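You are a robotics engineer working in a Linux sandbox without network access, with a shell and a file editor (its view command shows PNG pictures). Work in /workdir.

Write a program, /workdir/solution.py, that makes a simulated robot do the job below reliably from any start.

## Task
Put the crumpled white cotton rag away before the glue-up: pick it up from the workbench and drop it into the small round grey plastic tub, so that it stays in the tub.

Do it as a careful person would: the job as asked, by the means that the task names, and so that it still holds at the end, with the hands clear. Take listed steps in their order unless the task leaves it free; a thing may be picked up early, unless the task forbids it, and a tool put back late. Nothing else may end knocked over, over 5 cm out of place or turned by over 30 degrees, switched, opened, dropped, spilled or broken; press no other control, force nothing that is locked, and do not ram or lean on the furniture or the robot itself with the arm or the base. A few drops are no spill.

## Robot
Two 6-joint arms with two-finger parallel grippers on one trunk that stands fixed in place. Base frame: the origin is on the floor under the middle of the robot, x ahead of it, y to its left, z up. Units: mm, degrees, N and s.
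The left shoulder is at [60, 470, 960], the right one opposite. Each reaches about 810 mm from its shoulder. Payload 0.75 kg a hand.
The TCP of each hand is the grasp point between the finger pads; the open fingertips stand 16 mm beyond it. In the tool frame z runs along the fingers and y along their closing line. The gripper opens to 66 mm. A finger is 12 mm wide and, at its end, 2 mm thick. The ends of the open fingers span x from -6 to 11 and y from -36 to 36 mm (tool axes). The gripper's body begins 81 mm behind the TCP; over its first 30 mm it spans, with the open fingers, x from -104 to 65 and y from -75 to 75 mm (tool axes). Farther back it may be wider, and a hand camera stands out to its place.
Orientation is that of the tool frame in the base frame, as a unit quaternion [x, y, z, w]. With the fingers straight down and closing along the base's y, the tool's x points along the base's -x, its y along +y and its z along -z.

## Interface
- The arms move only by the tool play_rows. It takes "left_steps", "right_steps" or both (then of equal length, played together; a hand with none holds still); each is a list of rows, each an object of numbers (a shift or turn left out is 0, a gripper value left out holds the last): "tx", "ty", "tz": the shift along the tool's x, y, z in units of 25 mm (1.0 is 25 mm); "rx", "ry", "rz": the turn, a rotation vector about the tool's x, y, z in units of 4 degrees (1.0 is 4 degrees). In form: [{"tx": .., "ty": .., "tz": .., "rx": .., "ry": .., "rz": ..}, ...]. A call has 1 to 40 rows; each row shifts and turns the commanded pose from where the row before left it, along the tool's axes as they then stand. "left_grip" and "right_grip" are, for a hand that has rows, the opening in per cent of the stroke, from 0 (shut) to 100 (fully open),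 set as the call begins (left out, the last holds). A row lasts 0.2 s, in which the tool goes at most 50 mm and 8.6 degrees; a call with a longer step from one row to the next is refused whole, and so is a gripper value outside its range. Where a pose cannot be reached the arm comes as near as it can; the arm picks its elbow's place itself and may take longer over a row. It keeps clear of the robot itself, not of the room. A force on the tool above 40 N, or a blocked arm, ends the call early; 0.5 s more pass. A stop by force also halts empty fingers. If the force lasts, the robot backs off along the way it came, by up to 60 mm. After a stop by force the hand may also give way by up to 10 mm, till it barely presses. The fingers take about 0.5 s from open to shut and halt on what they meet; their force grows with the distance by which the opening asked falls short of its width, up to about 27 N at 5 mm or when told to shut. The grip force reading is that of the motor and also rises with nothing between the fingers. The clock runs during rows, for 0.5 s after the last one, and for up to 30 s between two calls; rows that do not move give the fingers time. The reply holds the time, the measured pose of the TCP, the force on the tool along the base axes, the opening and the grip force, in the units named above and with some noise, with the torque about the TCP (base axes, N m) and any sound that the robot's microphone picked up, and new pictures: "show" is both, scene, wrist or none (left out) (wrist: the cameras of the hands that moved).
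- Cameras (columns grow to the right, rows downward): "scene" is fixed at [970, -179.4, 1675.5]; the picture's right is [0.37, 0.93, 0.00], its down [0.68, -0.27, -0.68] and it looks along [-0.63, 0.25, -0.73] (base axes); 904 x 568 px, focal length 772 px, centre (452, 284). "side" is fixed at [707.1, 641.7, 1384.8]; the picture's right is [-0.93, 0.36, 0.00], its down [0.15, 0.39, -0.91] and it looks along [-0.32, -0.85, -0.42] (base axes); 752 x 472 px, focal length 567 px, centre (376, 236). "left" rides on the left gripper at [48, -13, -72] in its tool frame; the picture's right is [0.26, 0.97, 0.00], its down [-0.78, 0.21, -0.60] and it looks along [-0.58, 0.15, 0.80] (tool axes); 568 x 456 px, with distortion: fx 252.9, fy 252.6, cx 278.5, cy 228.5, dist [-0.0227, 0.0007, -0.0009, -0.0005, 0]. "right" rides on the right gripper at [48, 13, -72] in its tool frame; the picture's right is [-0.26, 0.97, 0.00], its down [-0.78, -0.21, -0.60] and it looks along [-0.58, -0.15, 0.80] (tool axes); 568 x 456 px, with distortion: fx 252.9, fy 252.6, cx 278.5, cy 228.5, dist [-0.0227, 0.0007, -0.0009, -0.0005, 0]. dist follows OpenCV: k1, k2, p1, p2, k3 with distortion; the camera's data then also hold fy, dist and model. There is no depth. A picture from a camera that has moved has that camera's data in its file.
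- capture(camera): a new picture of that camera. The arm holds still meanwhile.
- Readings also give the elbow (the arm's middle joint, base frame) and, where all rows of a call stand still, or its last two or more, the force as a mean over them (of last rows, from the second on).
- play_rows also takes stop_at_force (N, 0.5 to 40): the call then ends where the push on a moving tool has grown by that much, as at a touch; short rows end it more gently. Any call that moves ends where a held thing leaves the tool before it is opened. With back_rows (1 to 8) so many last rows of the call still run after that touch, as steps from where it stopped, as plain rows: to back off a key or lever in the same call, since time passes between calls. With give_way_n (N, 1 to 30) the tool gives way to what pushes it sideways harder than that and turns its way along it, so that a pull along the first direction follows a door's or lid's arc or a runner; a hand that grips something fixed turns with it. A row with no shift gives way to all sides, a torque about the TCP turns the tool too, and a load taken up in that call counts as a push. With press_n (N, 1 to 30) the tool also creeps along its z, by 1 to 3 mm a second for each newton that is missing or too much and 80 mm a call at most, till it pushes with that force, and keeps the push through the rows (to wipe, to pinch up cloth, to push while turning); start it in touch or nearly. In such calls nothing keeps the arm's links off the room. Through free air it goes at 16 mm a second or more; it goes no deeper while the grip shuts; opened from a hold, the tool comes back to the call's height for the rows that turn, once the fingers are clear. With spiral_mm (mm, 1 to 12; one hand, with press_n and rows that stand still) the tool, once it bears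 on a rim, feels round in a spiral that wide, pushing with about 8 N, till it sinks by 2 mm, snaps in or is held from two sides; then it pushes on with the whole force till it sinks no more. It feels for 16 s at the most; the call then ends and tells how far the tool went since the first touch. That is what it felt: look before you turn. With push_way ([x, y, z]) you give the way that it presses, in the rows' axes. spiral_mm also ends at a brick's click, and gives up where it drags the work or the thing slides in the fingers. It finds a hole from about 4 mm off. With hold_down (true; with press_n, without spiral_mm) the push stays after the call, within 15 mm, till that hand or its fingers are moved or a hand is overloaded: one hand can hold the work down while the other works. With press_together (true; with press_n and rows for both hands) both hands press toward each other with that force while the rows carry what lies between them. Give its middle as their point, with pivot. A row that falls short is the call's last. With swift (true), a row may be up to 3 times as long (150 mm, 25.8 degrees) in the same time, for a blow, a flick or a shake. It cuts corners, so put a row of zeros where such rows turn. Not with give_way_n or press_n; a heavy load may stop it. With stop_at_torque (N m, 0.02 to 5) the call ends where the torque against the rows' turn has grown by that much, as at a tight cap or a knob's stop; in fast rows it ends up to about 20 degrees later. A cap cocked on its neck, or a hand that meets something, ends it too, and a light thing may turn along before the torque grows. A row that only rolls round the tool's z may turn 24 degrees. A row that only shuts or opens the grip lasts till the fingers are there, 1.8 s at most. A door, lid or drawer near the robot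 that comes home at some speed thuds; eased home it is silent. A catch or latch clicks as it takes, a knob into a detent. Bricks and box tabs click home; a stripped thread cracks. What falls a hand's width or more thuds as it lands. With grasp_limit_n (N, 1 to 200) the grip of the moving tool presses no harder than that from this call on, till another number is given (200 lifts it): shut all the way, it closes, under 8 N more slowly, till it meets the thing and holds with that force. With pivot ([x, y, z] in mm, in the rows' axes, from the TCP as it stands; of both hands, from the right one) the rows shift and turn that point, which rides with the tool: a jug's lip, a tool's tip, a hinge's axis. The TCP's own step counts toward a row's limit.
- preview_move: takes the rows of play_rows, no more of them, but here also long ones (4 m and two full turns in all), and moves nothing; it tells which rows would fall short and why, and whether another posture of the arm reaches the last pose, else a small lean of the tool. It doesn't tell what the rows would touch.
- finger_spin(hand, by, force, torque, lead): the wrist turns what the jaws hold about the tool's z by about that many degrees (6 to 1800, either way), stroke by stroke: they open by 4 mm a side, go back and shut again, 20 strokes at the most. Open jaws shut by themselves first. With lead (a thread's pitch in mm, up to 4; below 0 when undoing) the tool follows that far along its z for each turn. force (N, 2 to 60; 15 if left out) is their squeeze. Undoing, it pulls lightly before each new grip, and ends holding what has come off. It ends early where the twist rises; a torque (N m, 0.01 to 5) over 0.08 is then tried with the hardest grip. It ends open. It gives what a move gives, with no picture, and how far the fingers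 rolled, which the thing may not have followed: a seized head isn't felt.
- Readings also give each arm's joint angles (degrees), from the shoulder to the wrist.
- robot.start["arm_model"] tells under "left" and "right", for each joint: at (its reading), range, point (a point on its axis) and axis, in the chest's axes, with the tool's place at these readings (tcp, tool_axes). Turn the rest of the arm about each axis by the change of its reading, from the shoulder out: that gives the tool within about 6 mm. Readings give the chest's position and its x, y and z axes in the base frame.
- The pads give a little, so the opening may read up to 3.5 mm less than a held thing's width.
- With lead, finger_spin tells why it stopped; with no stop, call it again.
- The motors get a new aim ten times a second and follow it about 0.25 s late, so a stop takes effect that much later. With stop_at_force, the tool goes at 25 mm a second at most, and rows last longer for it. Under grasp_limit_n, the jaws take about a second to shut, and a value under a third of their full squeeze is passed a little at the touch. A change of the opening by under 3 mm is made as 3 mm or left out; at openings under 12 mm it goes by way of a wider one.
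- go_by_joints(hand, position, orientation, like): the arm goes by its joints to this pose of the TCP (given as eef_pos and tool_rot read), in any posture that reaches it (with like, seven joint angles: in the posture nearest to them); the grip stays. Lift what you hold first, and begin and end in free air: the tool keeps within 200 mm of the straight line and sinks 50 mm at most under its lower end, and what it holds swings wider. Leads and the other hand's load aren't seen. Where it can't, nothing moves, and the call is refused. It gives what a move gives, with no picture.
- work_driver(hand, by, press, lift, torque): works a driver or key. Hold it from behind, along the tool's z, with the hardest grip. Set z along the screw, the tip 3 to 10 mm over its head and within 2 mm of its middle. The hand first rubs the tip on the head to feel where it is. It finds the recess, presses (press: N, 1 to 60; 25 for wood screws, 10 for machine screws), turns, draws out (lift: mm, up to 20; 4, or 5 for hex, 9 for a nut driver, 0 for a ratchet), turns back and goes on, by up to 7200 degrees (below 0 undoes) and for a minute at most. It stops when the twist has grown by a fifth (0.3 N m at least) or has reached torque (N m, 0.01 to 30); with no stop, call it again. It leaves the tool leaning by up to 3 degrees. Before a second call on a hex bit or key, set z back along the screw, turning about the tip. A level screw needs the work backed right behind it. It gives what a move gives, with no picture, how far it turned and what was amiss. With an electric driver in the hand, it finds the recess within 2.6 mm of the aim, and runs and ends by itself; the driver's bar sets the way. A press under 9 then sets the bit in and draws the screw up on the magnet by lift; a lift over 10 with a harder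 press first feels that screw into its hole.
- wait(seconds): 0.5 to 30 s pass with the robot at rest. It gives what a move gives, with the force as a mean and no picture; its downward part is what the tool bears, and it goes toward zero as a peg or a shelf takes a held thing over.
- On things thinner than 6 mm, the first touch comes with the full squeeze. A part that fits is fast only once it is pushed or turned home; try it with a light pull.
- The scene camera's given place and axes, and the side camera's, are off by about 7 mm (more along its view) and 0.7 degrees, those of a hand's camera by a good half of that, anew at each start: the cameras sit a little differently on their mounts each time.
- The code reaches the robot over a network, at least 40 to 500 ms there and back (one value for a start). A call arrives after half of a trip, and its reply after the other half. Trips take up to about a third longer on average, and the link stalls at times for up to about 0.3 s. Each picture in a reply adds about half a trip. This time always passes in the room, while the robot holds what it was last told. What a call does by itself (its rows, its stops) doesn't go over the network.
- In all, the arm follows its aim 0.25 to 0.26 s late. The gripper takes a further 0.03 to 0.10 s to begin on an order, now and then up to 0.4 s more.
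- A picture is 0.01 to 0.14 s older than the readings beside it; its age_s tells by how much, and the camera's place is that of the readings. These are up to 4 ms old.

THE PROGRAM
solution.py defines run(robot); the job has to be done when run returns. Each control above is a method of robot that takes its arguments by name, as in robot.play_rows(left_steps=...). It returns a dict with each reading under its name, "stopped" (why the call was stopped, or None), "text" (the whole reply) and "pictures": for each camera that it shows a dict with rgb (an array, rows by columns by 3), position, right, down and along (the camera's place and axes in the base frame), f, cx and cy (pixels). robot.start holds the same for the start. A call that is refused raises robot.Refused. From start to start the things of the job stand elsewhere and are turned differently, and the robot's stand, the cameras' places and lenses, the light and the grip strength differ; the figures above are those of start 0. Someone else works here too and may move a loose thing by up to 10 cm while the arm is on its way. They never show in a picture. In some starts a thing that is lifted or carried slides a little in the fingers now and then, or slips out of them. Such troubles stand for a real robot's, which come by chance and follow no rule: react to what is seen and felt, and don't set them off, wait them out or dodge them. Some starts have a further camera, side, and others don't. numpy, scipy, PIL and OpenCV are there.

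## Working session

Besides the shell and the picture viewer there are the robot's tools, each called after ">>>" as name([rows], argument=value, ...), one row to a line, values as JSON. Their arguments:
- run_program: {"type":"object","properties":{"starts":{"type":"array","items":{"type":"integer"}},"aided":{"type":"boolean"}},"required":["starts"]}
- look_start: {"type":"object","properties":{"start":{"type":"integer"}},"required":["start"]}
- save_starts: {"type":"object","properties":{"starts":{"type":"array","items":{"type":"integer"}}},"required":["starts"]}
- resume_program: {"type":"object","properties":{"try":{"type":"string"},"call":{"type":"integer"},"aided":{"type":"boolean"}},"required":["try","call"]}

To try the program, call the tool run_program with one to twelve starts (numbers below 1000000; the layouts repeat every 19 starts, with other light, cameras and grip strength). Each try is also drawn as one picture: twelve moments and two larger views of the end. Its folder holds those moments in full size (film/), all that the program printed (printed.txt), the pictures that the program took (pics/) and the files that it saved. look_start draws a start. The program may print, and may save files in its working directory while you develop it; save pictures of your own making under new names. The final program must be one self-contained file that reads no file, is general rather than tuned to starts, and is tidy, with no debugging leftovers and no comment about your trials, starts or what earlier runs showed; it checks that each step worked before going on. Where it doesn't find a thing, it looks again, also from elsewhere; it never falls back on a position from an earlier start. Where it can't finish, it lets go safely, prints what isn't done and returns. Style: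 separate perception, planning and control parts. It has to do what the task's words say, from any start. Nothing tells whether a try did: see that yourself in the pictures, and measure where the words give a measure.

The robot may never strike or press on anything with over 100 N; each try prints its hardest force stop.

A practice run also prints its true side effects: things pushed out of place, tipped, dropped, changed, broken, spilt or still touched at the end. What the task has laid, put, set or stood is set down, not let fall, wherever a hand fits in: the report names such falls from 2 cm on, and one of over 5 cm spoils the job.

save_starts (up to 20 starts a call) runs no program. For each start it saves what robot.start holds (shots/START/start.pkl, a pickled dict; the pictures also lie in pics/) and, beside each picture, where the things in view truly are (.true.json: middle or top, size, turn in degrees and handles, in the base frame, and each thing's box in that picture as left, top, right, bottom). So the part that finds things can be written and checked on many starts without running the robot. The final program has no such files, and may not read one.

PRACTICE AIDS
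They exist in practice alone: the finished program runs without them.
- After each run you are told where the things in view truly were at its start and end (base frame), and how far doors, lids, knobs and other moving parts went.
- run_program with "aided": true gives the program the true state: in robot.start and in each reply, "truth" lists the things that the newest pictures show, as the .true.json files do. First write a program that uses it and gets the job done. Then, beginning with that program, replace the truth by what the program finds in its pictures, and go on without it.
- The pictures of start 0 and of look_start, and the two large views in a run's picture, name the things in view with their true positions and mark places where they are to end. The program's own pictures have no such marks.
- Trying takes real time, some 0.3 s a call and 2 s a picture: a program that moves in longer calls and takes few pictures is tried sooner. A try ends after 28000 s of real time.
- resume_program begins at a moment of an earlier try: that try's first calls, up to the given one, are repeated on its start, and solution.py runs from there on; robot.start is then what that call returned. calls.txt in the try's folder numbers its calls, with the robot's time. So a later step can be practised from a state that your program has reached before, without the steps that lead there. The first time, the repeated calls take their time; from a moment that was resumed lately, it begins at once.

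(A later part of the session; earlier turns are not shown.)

```bash
cd /workdir; ls; ls src dev runs; wc -l src/*; cat src/10_head.py src/20_perception.py
```

```text
__pycache__
dev
pics
runs
shots
solution.py
src
start0
dev:
a.png
b.png
build.sh
common.py
exp1.py
harness.py
head.py
head2.py
m_left.png
m_right.png
m_scene.png
m_side.png
montage.py
t_in.py
t_rag.py
t_tub.py
v_rag.py
v_run.py
v_top.py

runs:
002_start0
007_start19
008_start1
008_start16
008_start18
008_start21
008_start31
008_start6
009_start1
009_start16
009_start21
009_start31
009_start35
009_start36
009_start43
009_start47
010_start18
010_start2
010_start21
010_start25
010_start3
010_start31
010_start60
010_start71
011_start0
011_start18
011_start31
011_start6

src:
10_head.py
20_perception.py
21_rag.py
22_contents.py
30_planning.py
40_control.py
   36 src/10_head.py
  151 src/20_perception.py
   77 src/21_rag.py
   27 src/22_contents.py
  165 src/30_planning.py
  367 src/40_control.py
  823 total
"""Put the crumpled white rag from the workbench into the round grey tub.

Perception finds the tub by its rim and the rag by its colour against the wood.
Planning chooses the hand, the pinch and the hand's way into the tub.
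Control moves the arms, checks each step and carries on from what it then sees.

Units are mm and degrees; places are in the base frame.
"""
import itertools
from dataclasses import astuple, dataclass, replace

import cv2
import numpy as np
from scipy import ndimage
from scipy.optimize import least_squares
from scipy.spatial.transform import Rotation

HANDS = ("left", "right")
UP = np.array([0.0, 0.0, 1.0])

BENCH_Z = 900.0
TUB_HEIGHT = 65.0
TUB_OUTER = 56.5
TUB_INNER = 53.5
RIM_Z = BENCH_Z + TUB_HEIGHT
RAG_Z = BENCH_Z + 15.0
WORK_MIDDLE = np.array([610.0, 0.0, BENCH_Z])
WORK_HALF_SIZE = (300.0, 560.0)


def at_height(point, z):
    return np.array([point[0], point[1], z], float)


def level_distance(a, b):
    return np.linalg.norm(np.asarray(a)[..., :2] - np.asarray(b)[..., :2], axis=-1)
# ---------------------------------------------------------------- perception

RIM_ANGLES = np.linspace(0, 2 * np.pi, 72, endpoint=False)
RIM_SPOKES = np.column_stack([np.cos(RIM_ANGLES), np.sin(RIM_ANGLES), 0 * RIM_ANGLES])
CELL = 2.0
WK = 1.0
TQ = 0.45
NEARBY = (130.0, 130.0)


class View:
    """One picture with the camera that took it."""

    def __init__(self, name, picture):
        self.name = name
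        self.on_hand = name in HANDS
        red, green, self.blue = cv2.split(cv2.GaussianBlur(np.asarray(picture["rgb"], np.float32), (0, 0), 0.7) + 2)
        self.brightest = np.maximum(red, green)
        self.log_grey = np.log((red + green + self.blue) / 3)
        self.warmth = np.log((red + green) / (2 * self.blue))
        self.woodiness = self.log_grey + WK * self.warmth
        self.position = np.asarray(picture["position"], float)
        self.axes = np.array([picture["right"], picture["down"], picture["along"]], float)
        self.focal = np.array([picture["f"], picture.get("fy", picture["f"])])
        self.centre = np.array([picture["cx"], picture["cy"]])
        self.dist = picture.get("dist", np.zeros(5))

    def project(self, points):
        """Pixels of the points; far outside the picture for those not ahead of the camera."""
        local = (points - self.position) @ self.axes.T
        ahead = local[..., 2] > 0.35 * np.linalg.norm(local, axis=-1)
        depth = np.where(ahead, local[..., 2], np.inf)
        x, y = local[..., 0] / depth, local[..., 1] / depth
        k1, k2, p1, p2, k3 = self.dist
        r2 = x * x + y * y
        gain = 1 + r2 * (k1 + r2 * (k2 + r2 * k3))
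        bent = np.stack([x * gain + 2 * p1 * x * y + p2 * (r2 + 2 * x * x),
                         y * gain + p1 * (r2 + 2 * y * y) + 2 * p2 * x * y], axis=-1)
        return np.where(ahead[..., None], bent * self.focal + self.centre, -1000.0)

    def sample(self, image, points):
        """Image values at a 2-D array of points, NaN where the picture doesn't show them."""
        pixels = self.project(points).astype(np.float32)
        return cv2.remap(image, pixels[..., 0], pixels[..., 1], cv2.INTER_LINEAR,
                         borderMode=cv2.BORDER_CONSTANT, borderValue=(np.nan,) * 4)

    def to_level(self, points, z):
        """Where the lines of sight through the points meet the height z."""
        rays = points - self.position
        return self.position + rays * ((z - self.position[2]) / rays[..., 2:])


def level_grid(middle, half_size, z):
    """Points of a level rectangle, one for each cell of a top view."""
    xs, ys = (middle[k] + np.arange(-half_size[k], half_size[k] + 1, CELL) for k in (0, 1))
    x, y = np.meshgrid(xs, ys, indexing="ij")
    return np.stack([x, y, np.full_like(x, z)], axis=-1)


def disc(radius):
    size = 2 * int(round(radius / CELL)) + 1
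    return cv2.getStructuringElement(cv2.MORPH_ELLIPSE, (size, size))


def morph(mask, operation, radius):
    return cv2.morphologyEx(mask.astype(np.uint8), operation, disc(radius)) > 0


@dataclass
class Rim:
    """The tub's rim as one camera sees it."""
    centre: np.ndarray
    tilt: np.ndarray
    seen: np.ndarray = None

    def points(self, radii):
        """Points in the rim's plane: a row for each spoke, a column for each radius."""
        spokes = Rotation.from_rotvec([*self.tilt, 0], degrees=True).apply(RIM_SPOKES)
        return self.centre + spokes[:, None, :] * np.asarray(radii)[..., None]


def ring_candidates(view, middle, half_size, z):
    """Scores and places of the best tub-sized rings at height z that are darker inside."""
    grid = level_grid(middle, np.add(half_size, TUB_OUTER + 4), z)
    top = cv2.GaussianBlur(view.sample(view.woodiness, grid), (0, 0), 0.8)
    gx, gy = (np.nan_to_num(g) for g in np.gradient(top))
    reach = int((TUB_OUTER + 4) / CELL)
    rows, cols = np.subtract(top.shape, 2 * reach)
    score = np.zeros((rows, cols), np.float32)
    for c, s, _ in RIM_SPOKES[::2]:
        edge = np.clip(gx * c + gy * s - 1.5 * np.abs(gy * c - gx * s), 0, 0.06) / 0.06
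        shifts = [np.rint(reach + np.array([c, s]) * r / CELL).astype(int) for r in (TUB_INNER, TUB_OUTER)]
        score += np.maximum(*(edge[i:i + rows, j:j + cols] for i, j in shifts)) / len(RIM_SPOKES[::2])
    peaks = np.argwhere((score == ndimage.maximum_filter(score, 15)) & (score > 0.3))
    return [(score[i, j], grid[i + reach, j + reach]) for i, j in peaks]


def rim_edges(view, rim, span):
    """The sharp outward brightening near the rim on each spoke: its radius, the expected one, and
    how clear it is, from 0 to 1. The soft shading of the tub's inner wall doesn't count."""
    faces_camera = RIM_SPOKES @ (view.position - rim.centre) > TUB_OUTER + 10
    expected = np.where(faces_camera, TUB_INNER, TUB_OUTER)
    offsets = np.arange(-16, 16.01, 0.25)
    profile = np.exp(view.sample(view.woodiness, rim.points(expected[:, None] + offsets)) / 2)
    fine, coarse = (ndimage.gaussian_filter1d(profile, sigma, axis=1, order=1) for sigma in (3, 10))
    sharp = np.nan_to_num(np.minimum(fine, 2 * (fine - coarse)) / profile) * 4
    peaks = (sharp == ndimage.maximum_filter1d(sharp, 7, axis=1)) & (sharp > 0.006) & (np.abs(offsets) < span)
    clear = np.sqrt(np.clip(sharp / 0.04, 0, 1)) * peaks
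    nearest = (clear * np.exp(-(offsets / span) ** 2)).argmax(axis=1)
    return expected + offsets[nearest], expected, clear.max(axis=1)


def fit_rim(view, centre):
    """Fit the rim to the picture's edges; a hand's camera is trusted less in height and tilt."""
    slack = np.array([8.0, 1.5, 1.5] if view.on_hand else [0.5, 0.1, 0.1])
    rim = Rim(np.array(centre, float), np.zeros(2))
    for span in (8, 6, 4, 4):
        radii, expected, clear = rim_edges(view, rim, span)
        found = clear > 0
        rays = rim.points(radii[:, None])[found, 0] - view.position

        def misfit(p):
            normal = Rotation.from_rotvec([p[3], p[4], 0], degrees=True).apply(UP)
            hits = view.position + rays * ((p[:3] - view.position) @ normal / (rays @ normal))[:, None]
            gap = np.linalg.norm(hits - p[:3], axis=1) - expected[found]
            return np.concatenate([gap / np.hypot(gap, span / 3) * 2, (p[2:] - [RIM_Z, 0, 0]) / slack])

        fitted = least_squares(misfit, [*rim.centre, *rim.tilt]).x
        rim = Rim(fitted[:3], fitted[3:])
    rim.seen = rim_edges(view, rim, 3.5)[2]
    return rim


def tub_likeness(view, rim):
    """A tub has a clear rim at the right height, is grey but not black, and has wood behind it."""
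    colours = Colours(view, rim.points(np.r_[15, 30, 45, np.arange(TUB_OUTER + 5, TUB_OUTER + 90, 6)]))
    if not colours.shown[:, :3].any() or not 0.08 < np.nanmedian(colours.whiteness[:, :3]) < 2:
        return 0.0
    behind = RIM_SPOKES @ (view.position - rim.centre) < TUB_OUTER + 10
    on_wood = np.mean(colours.tone[behind, 3] > -0.12)
    return rim.seen.mean() * (0.8 + 0.2 * on_wood) - ((rim.centre[2] - RIM_Z) / 90) ** 2


def find_tub(view, middle=WORK_MIDDLE, half_size=WORK_HALF_SIZE):
    """The tub's rim within the given part of the bench, or None."""
    heights = RIM_Z + np.array([-20, -10, 0, 10, 20] if view.on_hand else [0])
    candidates = [found for z in heights for found in ring_candidates(view, middle, half_size, z)]
    candidates.sort(key=lambda found: -found[0])
    rims = [fit_rim(view, centre) for _, centre in candidates[:6]]
    best = max(rims, key=lambda rim: tub_likeness(view, rim), default=None)
    return best if best and tub_likeness(view, best) > TQ else None
```

```bash
cd /workdir; cat src/21_rag.py src/22_contents.py
```

```text
class Colours:
    """A 2-D array of points on and over the bench, sorted by their colour in a picture."""

    def __init__(self, view, points):
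        # Shade makes the wood warmer; with the brightness added in, all of it has one tone.
        tone = view.sample(view.warmth + 0.28 * view.log_grey, points)
        glare = view.sample(view.brightest, points) > 253
        self.shown = np.isfinite(tone)
        lit = self.shown & ~glare
        bench = lit & (tone > (np.percentile(tone[lit], 90) - 0.12 if lit.any() else 0))
        blue = view.sample(view.blue, points)
        self.tone = tone - (np.median(tone[bench]) if bench.any() else np.nan)
        self.whiteness = blue / (np.median(blue[bench]) if bench.any() else np.nan)
        self.wood = (self.tone > -0.07) | glare
        self.pale = (self.tone < -0.09) & ~glare
        self.dark = self.tone < -0.40


@dataclass
class Rag:
    """The cells of the bench that the rag covers, and the tub's place, as one camera sees them."""
    cells: np.ndarray
    tub: np.ndarray
    score: float

    @property
    def centre(self):
        return self.cells.mean(axis=0)


def behind_tub(view, tub, grid):
    """Which points of a level grid the tub hides from the camera."""
    hidden = np.zeros(grid.shape[:2], bool)
    for z in np.linspace(tub[2] - TUB_HEIGHT, tub[2], 8):
        hidden |= level_distance(view.to_level(grid, z), tub) < TUB_OUTER + 5
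    return hidden


def rag_likeness(colours, blob):
    """From 0 to 1: is the blob rag-sized, set in wood and whiter than that wood?"""
    border = morph(blob, cv2.MORPH_DILATE, 12) & ~morph(blob, cv2.MORPH_DILATE, 6) & colours.shown
    wood = border & colours.wood
    area = blob.sum() * CELL ** 2
    if area < 1000 or wood.sum() < 10:
        return 0.0
    whiteness = np.nanpercentile(colours.whiteness[blob], 90)
    contrast = whiteness / np.median(colours.whiteness[wood])
    return (min(area / 6000, 1, (17000 / area) ** 2)
            * min(wood.sum() / border.sum() / 0.85, 1)
            * min(whiteness / 0.9, 1) ** 2 * min(contrast, 1) ** 2
            * np.interp(np.nanmedian(colours.tone[blob]), [-0.4, -0.25], [0.2, 1]))


def find_rag(view, tub, middle=WORK_MIDDLE, half_size=WORK_HALF_SIZE):
    """What looks most like the rag within the given part of the bench, outside the tub; or None."""
    rim = find_tub(view, tub, NEARBY)
    tub = rim.centre if rim else tub
    grid = level_grid(middle, half_size, RAG_Z)
    colours = Colours(view, grid)
    dark = morph(morph(colours.dark, cv2.MORPH_OPEN, 5), cv2.MORPH_DILATE, 4)
    cloth = morph(colours.pale & ~dark & ~behind_tub(view, tub, grid), cv2.MORPH_OPEN, 4)
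    cloth = ndimage.binary_fill_holes(morph(cloth, cv2.MORPH_CLOSE, 6))
    labels, count = ndimage.label(morph(cloth, cv2.MORPH_OPEN, 8))
    blobs = [labels == label for label in range(1, count + 1)]
    rags = [Rag(grid[blob], tub, rag_likeness(colours, blob)) for blob in blobs]
    return max((rag for rag in rags if rag.score > 0.2), key=lambda rag: rag.score, default=None)


def free_places(view, radius):
    """Places on the bench with bare wood all round them."""
    grid = level_grid(WORK_MIDDLE, WORK_HALF_SIZE, BENCH_Z)
    colours = Colours(view, grid)
    bare = morph(colours.wood & (colours.whiteness > 0.6), cv2.MORPH_CLOSE, 2)
    room = ndimage.distance_transform_edt(np.pad(bare, 1))[1:-1, 1:-1] * CELL
    return grid[::10, ::10][room[::10, ::10] > radius]


@dataclass
class Contents:
    """Whether cloth lies within the rim, and the way from the tub's middle to cloth across it."""
    filled: bool
    overhang: np.ndarray | None


def look_into(view, rim, debug=None):
    """Judge a picture taken from above the tub."""
    inside = level_grid(rim.centre, (TUB_INNER, TUB_INNER), rim.centre[2])
    slope = np.hypot(*np.gradient(cv2.GaussianBlur(view.sample(view.log_grey, inside), (0, 0), 0.7)))
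    folds = np.mean(slope[level_distance(inside, rim.centre) < TUB_INNER - 9] > 0.08)

    across = view.sample(view.log_grey, rim.points(np.arange(TUB_INNER - 3, TUB_OUTER + 3.1, 0.5)))
    edge = np.abs(across[:, 4:] - across[:, :-4]).max(axis=1)
    colours = Colours(view, rim.points(np.arange(TUB_OUTER + 5, TUB_OUTER + 80, 2.0)))
    cloth = colours.pale & (colours.whiteness > 0.4)
    covered = (cloth[:, :3].mean(axis=1) > 0.6) & (edge < 0.25)
    run = ndimage.uniform_filter1d(covered.astype(float), 5, mode="wrap")
    overhang = None
    if run.max() > 0.7:
        overhang = RIM_SPOKES[ndimage.gaussian_filter1d(run, 3, mode="wrap").argmax()]
    if debug is not None:
        debug.update(locals())
    return Contents(folds > 0.2, overhang)
```

```bash
cd /workdir; cat src/30_planning.py
```

```text
# ------------------------------------------------------------------ planning

SHOULDERS = {"left": np.array([60.0, 470.0, 960.0]), "right": np.array([60.0, -470.0, 960.0])}
TCP_TO_WRIST = 200.0
WRIST_REACH = 592.0
STROKE = 66.0
MAX_LEAN_ON_BENCH = 58.0
MAX_LEAN_OVER_TUB = 68.0
MAX_ROLL = 165.0
CARRY_Z = 1150.0
BENCH_PINCH_Z = BENCH_Z + 7.0

# The hanging rag is about as wide as the tub, and lies outward of the fingers. Brushing it
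# along the rim on the way down folds its flaps in: (outward, sideways, above the release).
WAY_IN = ((-35, 0, 80), (-35, 0, 30), (-30, 25, 20), (-25, -25, 12), (-15, 0, 5), (10, 0, 0))


@dataclass(frozen=True)
class Pose:
    """A place of the TCP. The fingers lean from straight down, away from the shoulder;
    swing turns that lean about the vertical, and roll turns the hand about the fingers."""
    position: np.ndarray
    lean: float = 0.0
    swing: float = 0.0
    roll: float = 0.0


def hand_points(opening):
    """Points all through the room that the hand takes up, in tool axes."""
    tips = opening / 2 + 3
    sections = np.array([(16, -6, 11, tips), (-45, -22, 40, tips + 20), (-80, -25, 40, 75),
                         (-81, -104, 65, 75), (-200, -104, 65, 75)], float)[::-1]
    points = []
    for z in [*np.arange(16, -81, -8.0), *np.arange(-81, -200, -15.0)]:
        low, high, half = (np.interp(z, sections[:, 0], sections[:, k]) for k in (1, 2, 3))
        across = [np.linspace(a, b, 2 + int((b - a) / 12)) for a, b in ((low, high), (-half, half))]
        points += itertools.product(*across, [z])
    return np.array(points)


def wall_clearance(points, tub):
    """The least distance from the points to the tub's wall."""
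    beside = np.abs(level_distance(points, tub) - (TUB_INNER + TUB_OUTER) / 2)
    return np.hypot(beside, np.maximum(points[:, 2] - RIM_Z, 0)).min()


class Planner:
    """Poses and paths for one arm."""

    def __init__(self, hand):
        self.shoulder = SHOULDERS[hand]

    def bearing(self, point):
        dx, dy = (point - self.shoulder)[:2]
        return np.degrees(np.arctan2(dy, dx))

    def beside(self, point, outward, sideways, z):
        """A place at height z, shifted from the point away from the shoulder and across that."""
        shift = Rotation.from_euler("z", self.bearing(point), degrees=True).apply([outward, sideways, 0])
        return at_height(point + shift, z)

    def rotation(self, pose):
        angles = [self.bearing(pose.position) + pose.swing, 180 - pose.lean, pose.roll]
        return Rotation.from_euler("ZYZ", angles, degrees=True)

    def reaches(self, pose):
        wrist = pose.position - self.rotation(pose).apply([0, 0, TCP_TO_WRIST])
        return np.linalg.norm(wrist - self.shoulder) <= WRIST_REACH

    def first_in_reach(self, poses):
        return next((pose for pose in poses if self.reaches(pose)), None)

    def leaning(self, pose, most=MAX_LEAN_OVER_TUB):
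        """The pose, leant as much farther as it takes to reach it; None if that is too much."""
        return self.first_in_reach(replace(pose, lean=lean) for lean in np.arange(pose.lean, most + 0.5))

    def pose_from(self, position, rotation):
        """The pose of a hand whose fingers point down or away from the shoulder."""
        local = Rotation.from_euler("z", -self.bearing(position), degrees=True) * rotation
        finger, closing = local.apply([[0, 0, 1], [0, 1, 0]])
        lean = np.degrees(np.arctan2(finger[0], -finger[2]))
        across = np.hypot(closing[0], closing[2]) * np.sign(closing[0])
        return Pose(position, lean, 0.0, np.degrees(np.arctan2(across, closing[1])))

    def path(self, start, goals, step):
        """Poses a row apart, on arcs about the shoulder, so that they all stay within reach."""
        def polar(pose):
            radius = level_distance(pose.position, self.shoulder)
            return np.array([radius, pose.position[2], self.bearing(pose.position), *astuple(pose)[1:]])

        poses = []
        for goal in goals:
            first, last = polar(start), polar(goal)
            length = np.linalg.norm(goal.position - start.position)
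            rows = int(max(length / step, np.abs(last - first)[2:].sum() / 8)) + 1
            for radius, z, bearing, *angles in np.linspace(first, last, rows + 1)[1:]:
                way = np.array([np.cos(np.radians(bearing)), np.sin(np.radians(bearing)), 0])
                poses.append(Pose(at_height(self.shoulder + radius * way, z), *angles))
            start = goal
        return poses

    def lookout(self, point):
        """Well above and short of the point, with a wide view of it."""
        radius = level_distance(point, self.shoulder)
        return self.leaning(Pose(self.beside(point, np.clip(radius - 230, 250, 600) - radius, 0, 1130)))

    def pointing_at(self, point, height, least_lean, roll=0.0):
        """The fingers point at the point from that much higher up."""
        return self.first_in_reach(
            Pose(self.beside(point, -height * np.tan(np.radians(lean)), 0, point[2] + height), lean, 0.0, roll)
            for lean in range(least_lean, 80))

    def raised(self, pose):
        """As high over the pose as a rag is carried, and a little nearer if it is far out."""
        radius = level_distance(pose.position, self.shoulder)
        inward = np.clip(radius - 680, 0, 60)
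        higher = (self.leaning(replace(pose, position=self.beside(pose.position, -inward, 0, z)))
                  for z in np.arange(CARRY_Z, BENCH_Z, -10))
        return next(filter(None, higher))

    def way_into(self, tub):
        """Poses from high over the tub down to the release; None if the tub is too far."""
        for lean in np.arange(0, MAX_LEAN_OVER_TUB + 0.5):
            tilt = np.radians(lean)
            belly_drop = 40 * np.sin(tilt) - 43 * np.cos(tilt)
            release_z = RIM_Z + max(15, 16 + belly_drop)
            way = [Pose(self.beside(tub, outward, sideways, release_z + up), lean) for outward, sideways, up in WAY_IN]
            if all(self.reaches(pose) for pose in way):
                return [self.raised(way[0]), *way]
        return None

    def pinch(self, spots, costs, tub, opening):
        """The cheapest pose at one of the spots that is in reach and clear of the tub, and its cost."""
        hand = hand_points(opening)
        options = sorted((cost + 0.4 * abs(swing) + 0.1 * abs(roll), index, swing, roll)
                         for index, cost in enumerate(costs)
                         for swing in (0, -20, 20, -40, 40, -60, 60)
                         for roll in (0, -90, 90, -MAX_ROLL, MAX_ROLL) if abs(roll - swing) <= MAX_ROLL)
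        for cost, index, swing, roll in options:
            pose = self.leaning(Pose(spots[index], 0.0, swing, roll), MAX_LEAN_ON_BENCH)
            if pose is None:
                continue
            rotation = self.rotation(pose)
            points = rotation.apply(hand) + pose.position
            jaws_level = abs(rotation.apply([0, 1, 0])[2]) < 0.2
            # The bench stops the fingertips, and with them the hand, above a pose that lies too deep.
            points[:, 2] += max(BENCH_Z - points[hand[:, 2] > 0, 2].min(), 0)
            if jaws_level and points[hand[:, 2] < -30, 2].min() > BENCH_Z + 3 and wall_clearance(points, tub) > 12:
                return pose, cost + 0.3 * pose.lean
        return None, np.inf

    def pinch_on_bench(self, rag):
        """A pinch as near to the middle of the rag as may be."""
        middle = self.beside(rag.centre, 5, 0, BENCH_PINCH_Z)
        shifts = [(dx, dy, 0) for dx in range(-60, 61, 15) for dy in range(-60, 61, 15)]
        spots = [spot for spot in middle + shifts if np.mean(level_distance(rag.cells, spot) < 12) * len(rag.cells) > 40]
        return self.pinch(spots, [level_distance(spot, middle) for spot in spots], rag.tub, STROKE)

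    def pinch_in_tub(self, tub, overhang, opening):
        """A pinch inside the tub, below the place where the rag lies over the rim."""
        choices = list(itertools.product((28, 22, 16, 10), (25, 15, 5)))
        spots = [at_height(tub + radius * overhang, RIM_Z - depth) for radius, depth in choices]
        return self.pinch(spots, [3 * (53 - radius - depth) for radius, depth in choices], tub, opening)
```

```bash
cd /workdir; cat src/40_control.py; cat dev/harness.py dev/build.sh
```

```text
# ------------------------------------------------------------------- control

ROWS_PER_CALL = 40
ROUNDS = 12
NARROW_OPENING = 42.0
LOOKOUT_POINTS = {"left": ((680, 150), (520, -60), (520, 330)), "right": ((520, -60), (680, 100), (620, -280))}


class Setback(Exception):
    """A step didn't work; the job goes on from what is then seen."""


class Hopeless(Exception):
    """The job can't be finished."""


class Arm:
    """Moves one arm, and keeps track of the pose that it was last told."""

    def __init__(self, robot, name):
        self.robot = robot
        self.name = name
        self.plan = Planner(name)
        self.read(robot.start)
        self.pose = self.plan.pose_from(self.position, self.rotation)
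        self.told = (self.position, self.rotation)
        self.home = self.pose
        self.opening = STROKE

    def read(self, reply):
        self.position = np.array(reply[f"{self.name}_eef_pos"], float)
        self.rotation = Rotation.from_quat(reply[f"{self.name}_tool_rot"])
        self.width = reply[f"{self.name}_width"]
        self.joints = reply[f"{self.name}_joint angles"]

    @property
    def holds(self):
        return self.opening == 0 and self.width > 0.7

    def play(self, poses):
        """Play a row for each pose; returns why the arm stopped early, if it did."""
        rows = []
        for pose in poses:
            position, rotation = self.told
            self.told = (pose.position, self.plan.rotation(pose))
            shift = rotation.inv().apply(pose.position - position) / 25
            turn = (rotation.inv() * self.told[1]).as_rotvec(degrees=True) / 4
            rows.append(dict(zip(("tx", "ty", "tz", "rx", "ry", "rz"), map(float, [*shift, *turn]))))
        reply = self.robot.play_rows(**{f"{self.name}_steps": rows, f"{self.name}_grip": 100 * self.opening / STROKE})
        self.read(reply)
        self.pose = poses[-1]
        return reply["stopped"]

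    def move(self, *goals, step=25.0):
        if None in goals:
            raise Setback(f"a pose is out of the {self.name} arm's reach")
        path = self.plan.path(self.pose, goals, step)
        for first in range(0, len(path), ROWS_PER_CALL):
            passed = [self.pose, *path[first:first + ROWS_PER_CALL]]
            stopped = self.play(passed[1:])
            if stopped or level_distance(self.position, self.pose.position) > 30:
                self.start_afresh(passed)
                raise Setback(f"the {self.name} arm stopped: {stopped or 'it is off its path'}")

    def start_afresh(self, passed):
        """After a stop the commanded pose is unknown: rise into free air and set it anew."""
        def gap(pose):
            turn = (self.plan.rotation(pose).inv() * self.rotation).magnitude()
            return np.linalg.norm(pose.position - self.position) + 200 * turn

        self.pose = min(passed, key=gap)
        self.told = (self.pose.position, self.plan.rotation(self.pose))
        if self.pose.position[2] < RIM_Z + 130:
            self.play(self.plan.path(self.pose, [self.plan.raised(self.pose)], 20.0))
        position, rotation = self.told
        self.read(self.robot.go_by_joints(hand=self.name, position=position.tolist(),
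                                          orientation=rotation.as_quat().tolist(), like=self.joints))

    def grip(self, opening):
        self.opening = opening
        stopped = self.play([self.pose] * 2)
        if stopped:
            self.start_afresh([self.pose])
            raise Setback(f"the {self.name} hand stopped: {stopped}")

    def rise(self):
        if self.pose.position[2] < RIM_Z + 130:
            self.move(self.plan.raised(self.pose), step=20.0)

    def pinch(self, pose, opening):
        """Come down on the rag, take it and lift it."""
        above = self.plan.leaning(replace(pose, position=at_height(pose.position, RIM_Z + 40)), 80)
        if pose.swing or pose.roll or opening != self.opening:
            self.opening = opening
            self.rise()
            self.move(self.plan.raised(pose))
        self.move(above, step=15.0)
        self.move(pose, step=10.0)
        if self.position[2] > pose.position[2] + 12:
            # The fingertips bear on something; they close more freely with less push.
            self.move(replace(pose, position=at_height(pose.position, self.position[2] - 9)))
        self.grip(0.0)
        self.move(above, self.plan.raised(pose), step=15.0)
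        if not self.holds:
            raise Setback("the fingers came up empty")

    def let_go(self):
        """Open part way, so as to stay clear of the tub's wall, and rise."""
        self.grip(NARROW_OPENING)
        if self.width < NARROW_OPENING / 2:
            raise Setback("the fingers didn't open")
        self.rise()
        self.grip(STROKE)


class Job:
    """Does the steps in turn, and after each setback goes on from how things then stand."""

    def __init__(self, robot):
        self.robot = robot
        self.arms = [Arm(robot, name) for name in HANDS]
        self.fixed_cameras = [name for name in ("scene", "side") if name in robot.start["pictures"]]
        self.tub = None
        self.corrections = {}
        self.aimed_with = None
        self.rag_left_at = None
        self.misses = 0
        self.progress = "the rag is not in the tub"

    def other(self, arm):
        return self.arms[1 - self.arms.index(arm)]

    def view(self, camera):
        return View(camera, self.robot.capture(camera=camera)["pictures"][camera])

    def views_from_everywhere(self):
        """Pictures from the cameras as they stand, and then from the free hands' lookouts."""
        free = [arm for arm in self.arms if not arm.holds]
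        for camera in self.fixed_cameras + [arm.name for arm in free]:
            yield self.view(camera)
        for arm in free:
            self.corrections.pop(arm.name, None)
            for point in LOOKOUT_POINTS[arm.name]:
                arm.rise()
                arm.move(arm.plan.lookout(at_height(point, BENCH_Z)))
                yield self.view(arm.name)
            arm.move(arm.home)
        for camera in self.fixed_cameras:
            yield self.view(camera)

    def search_tub(self):
        for view in self.views_from_everywhere():
            rim = find_tub(view)
            if rim:
                self.tub = at_height(rim.centre + self.corrections.get(view.name, 0), RIM_Z)
                return
        raise Hopeless("the tub was not found")

    def search_rag(self):
        best = None
        for view in self.views_from_everywhere():
            rag = find_rag(view, self.tub)
            if rag and (best is None or rag.score > best.score):
                best = rag
            if best and best.score > 0.68:
                break
        return best

    def follow_tub(self, cameras):
        """Update the tub's place from the first camera that sees it; how far it has moved, or None."""
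        for camera in cameras:
            rim = find_tub(self.view(camera), self.tub, NEARBY)
            if rim:
                tub = at_height(rim.centre + self.corrections.get(camera, 0), RIM_Z)
                shift = level_distance(tub, self.tub)
                if shift > 8:
                    self.tub = tub
                return shift
        return None

    def watching_cameras(self, arm):
        cameras = ["scene", self.other(arm).name, "side"]
        return [camera for camera in cameras if camera in self.corrections] or self.fixed_cameras

    def stand_by(self, arm):
        """Put a free hand out of the way, where it has the tub in view."""
        lookout = arm.plan.lookout(self.tub)
        if np.linalg.norm(lookout.position - arm.pose.position) > 25 or arm.pose.roll or arm.pose.swing:
            self.corrections.pop(arm.name, None)
            arm.rise()
            arm.move(lookout)

    def learn_correction(self, camera):
        rim = find_tub(self.view(camera), self.tub, NEARBY)
        self.corrections.pop(camera, None)
        if rim and level_distance(rim.centre, self.tub) < 70:
            self.corrections[camera] = self.tub - rim.centre

    def close_look_at_tub(self, arm, height, least_lean, roll=0.0):
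        """Centre the hand's camera on the tub; its picture, and the rim in it."""
        self.stand_by(self.other(arm))
        self.corrections.pop(arm.name, None)
        arm.rise()
        for _ in range(3):
            pose = arm.plan.pointing_at(self.tub, height, least_lean, roll)
            arm.move(arm.plan.raised(pose), pose)
            view = self.view(arm.name)
            rim = find_tub(view, self.tub, NEARBY)
            if rim is None:
                break
            shift = level_distance(rim.centre, self.tub)
            self.tub = at_height(rim.centre, RIM_Z)
            if shift < 22:
                return view, rim
        self.stand_by(arm)
        self.search_tub()
        raise Setback("the tub was not where the hand looked")

    def aim(self, arm):
        """Find the tub with the hand that is to go into it, and set the other cameras right by that."""
        self.close_look_at_tub(arm, 80, 42)
        for camera in self.fixed_cameras + [self.other(arm).name]:
            self.learn_correction(camera)
        self.aimed_with = arm

    def inspect(self):
        arm = min(self.arms, key=lambda arm: level_distance(self.tub, arm.plan.shoulder))
        self.follow_tub(self.fixed_cameras)
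        self.aimed_with = None
        roll = MAX_ROLL if arm.name == "right" else -MAX_ROLL
        return look_into(*self.close_look_at_tub(arm, 165, 14, roll))

    def choose_arm(self, rag):
        def cost(arm):
            way = arm.plan.way_into(self.tub)
            return arm.plan.pinch_on_bench(rag)[1] + (0.3 * way[-1].lean if way else 100)

        costs = [cost(arm) for arm in self.arms]
        if np.isinf(min(costs)):
            return min(self.arms, key=lambda arm: level_distance(rag.centre, arm.plan.shoulder))
        return self.arms[np.argmin(costs)]

    def pick_from_bench(self, rag):
        arm = self.choose_arm(rag)
        if self.aimed_with is not arm and arm.plan.way_into(self.tub):
            self.aim(arm)
        self.stand_by(self.other(arm))
        for _ in range(4):
            place = rag.centre
            pose = arm.plan.pointing_at(place, 90, 40)
            arm.rise()
            arm.move(arm.plan.raised(pose), pose)
            self.follow_tub(self.watching_cameras(arm))
            rag = find_rag(self.view(arm.name), self.tub, place, (200, 200))
            if rag is None:
                raise Setback("the rag was not where the hand looked")
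            if level_distance(rag.centre, place) < 30:
                break
        pose, _ = arm.plan.pinch_on_bench(rag)
        if pose is None:
            raise Setback("the fingers can't get at the rag")
        self.rag_left_at = pose.position
        arm.pinch(replace(pose, position=pose.position - min(4 * self.misses, 12) * UP), STROKE)

    def pick_from_rim(self, overhang):
        arm = min(self.arms, key=lambda arm: arm.plan.pinch_in_tub(self.tub, overhang, NARROW_OPENING)[1])
        self.aim(arm)
        pose, _ = arm.plan.pinch_in_tub(self.tub, overhang, NARROW_OPENING)
        if pose is None:
            raise Setback("the fingers can't get into the tub")
        arm.pinch(pose, NARROW_OPENING)

    def carry(self, arm, *goals, step=25.0):
        try:
            arm.move(*goals, step=step)
        finally:
            self.rag_left_at = arm.position
        if not arm.holds:
            raise Setback("the rag slipped out")

    def put_in_tub(self, arm):
        helper = self.other(arm)
        for _ in range(5):
            self.stand_by(helper)
            if helper.name not in self.corrections:
                self.learn_correction(helper.name)
            way = arm.plan.way_into(self.tub)
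            if way is None:
                return self.pass_on(arm)
            self.carry(arm, way[0])
            shift = self.follow_tub(self.watching_cameras(arm))
            if shift is None:
                self.carry(arm, arm.plan.lookout(self.tub))
                self.search_tub()
            elif shift <= 8:
                self.carry(arm, way[1], step=15.0)
                self.carry(arm, *way[2:], step=8.0)
                return arm.let_go()
        raise Setback("the tub didn't stay in its place")

    def pass_on(self, arm):
        """Lay the rag down where the other hand, which reaches the tub, can take it."""
        helper = self.other(arm)
        places = np.vstack([free_places(self.view(camera), 80) for camera in self.fixed_cameras])
        reach = np.maximum(*(level_distance(places, each.plan.shoulder) for each in self.arms))
        fit = (level_distance(places, self.tub) > 190) & (reach < 740)
        if helper.plan.way_into(self.tub) is None or not fit.any():
            raise Hopeless("the tub is out of reach")
        pose = arm.plan.leaning(Pose(at_height(places[fit][reach[fit].argmin()], BENCH_Z + 35)))
        self.carry(arm, arm.plan.raised(pose))
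        self.carry(arm, pose, step=12.0)
        arm.let_go()

    def round(self):
        """Take the next step; True once the rag is seen to lie in the tub."""
        holder = next((arm for arm in self.arms if arm.holds), None)
        if holder:
            self.put_in_tub(holder)
            return False
        for arm in self.arms:
            if arm.opening != STROKE:
                arm.rise()
                arm.grip(STROKE)
        if self.tub is None:
            self.search_tub()
        if self.rag_left_at is not None:
            if level_distance(self.rag_left_at, self.tub) < 180:
                contents = self.inspect()
                if contents.overhang is None and contents.filled:
                    return True
                if contents.overhang is not None and self.misses % 3 < 2:
                    self.progress = "the rag lies partly over the tub's rim"
                    self.pick_from_rim(contents.overhang)
                    return False
            for arm in self.arms:
                self.stand_by(arm)
        rag = self.search_rag()
        if rag is None:
            self.rag_left_at = self.tub
            raise Setback("the rag was not found")
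        self.pick_from_bench(rag)
        return False

    def work(self):
        for _ in range(ROUNDS):
            try:
                if self.round():
                    return True
            except Setback as setback:
                print(f"Setback: {setback}.")
                self.misses += "empty" in str(setback)
        return False

    def withdraw(self):
        for arm in self.arms:
            arm.rise()
            arm.opening = STROKE
            arm.move(arm.home)


def run(robot):
    job = Job(robot)
    done = job.work()
    job.withdraw()
    print("The rag lies in the tub." if done else f"Not done: {job.progress}.")


# ---- DEV HARNESS
import pickle as _pk, traceback as _tb, sys as _sys, time as _time
_LOG=[]; _TR={}
def _t(*a):
    with open('trace.txt','a') as f: print(*a,file=f,flush=True)
def _who():
    f=_sys._getframe(2); n=[]
    while f:
        if f.f_code.co_name not in ('run','_run','play','move','work','round','view','<module>','carry','<listcomp>','<genexpr>','w') and 'self' in f.f_locals and type(f.f_locals['self']).__name__ in('Job','Arm'): n.append(f.f_code.co_name)
        f=f.f_back
    return '/'.join(n[::-1])
def _note(tag,rep):
    for t in rep.get('truth') or []: _TR[t['name']]=t
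    _LOG.append((tag,{k:(v if k!='pictures' else {c:{a:b for a,b in p.items() if a!='rgb'} for c,p in v.items()}) for k,v in rep.items()},dict(_TR)))
def _truth():
    if 'cotton rag' not in _TR or 'duct end cap' not in _TR: return ''
    r=_TR['cotton rag']; t=_TR['duct end cap']['centre']
    return f"TRUE rag {r['centre']} top {r['top_z']} tub {t[:2]} corners {[(round(float(np.hypot(c[0]-t[0],c[1]-t[1]))),int(c[2])) for c in r['own_corners']]}"
class _Proxy:
    def __init__(s,r): s._r=r; s.start=r.start; s.Refused=r.Refused; _note('start',r.start); _t('start',_truth())
    def __getattr__(s,name):
        def w(**kw):
            who=_who(); rep=getattr(s._r,name)(**kw); _note(who,rep)
            if name=='capture': _t('   cap',kw['camera'],who,_truth())
            else:
                h=kw.get('hand') or ('left' if 'left_steps' in kw else 'right'); a=[a for a in _JOB[0].arms if a.name==h][0]
                ex=[l for l in rep['text'].split('\n') if l and not l.startswith(('left_','right_','chest','time','left joints','right joints','stopped'))]
                _t(h[0],name if name!='play_rows' else len(kw[h+'_steps']),who,'t',rep['time'],'cmd',np.round(a.told[0]),'err',np.round(np.array(rep[h+'_eef_pos'])-a.told[0]),'lean',round(float(np.degrees(np.arccos(min(1,-a.told[1].as_matrix()[2,2]))))),'F',np.round(rep[h+'_wrist_force']),'w',rep[h+'_width'],rep['stopped'] or '',ex or '')
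            return rep
        return w
_JOB=[None]
_init=Job.__init__
def _ji(self,robot): _JOB[0]=self; _init(self,robot)
Job.__init__=_ji
def _wrap(name,fmt):
    f=globals()[name]
    def g(*a,**k):
        r=f(*a,**k); _t('      ',name,a[0].name,'->',fmt(r) if r is not None else None); return r
    globals()[name]=g
_wrap('find_tub',lambda r:f"{r.centre.round()} tilt {r.tilt.round(1)} seen {r.seen.mean():.2f}")
_wrap('find_rag',lambda r:f"{r.centre.round()} area {len(r.cells)*4} score {r.score:.2f}")
_wrap('look_into',str)
_si=Setback.__init__
def _sb(self,*a): _t('!! SETBACK',*a); Exception.__init__(self,*a)
Setback.__init__=_sb
_run=run
def run(robot):
    rng=np.random.default_rng(int(abs(robot.start['pictures']['scene']['position'][0])*10))
    if '_inject' in globals(): _inject(robot,rng)
    try: _run(_Proxy(robot))
    except Exception: _t(_tb.format_exc()); raise
    finally: _pk.dump(_LOG,open('log.pkl','wb'))
#!/bin/bash
# build.sh [clean | dev [inject file]]
cd /workdir
cat src/[0-9]*.py > solution.py
if [ "$1" = dev ]; then cat dev/harness.py >> solution.py; [ -n "$2" ] && cat dev/$2 >> solution.py; fi
python3 -m py_compile solution.py && echo built $@
```

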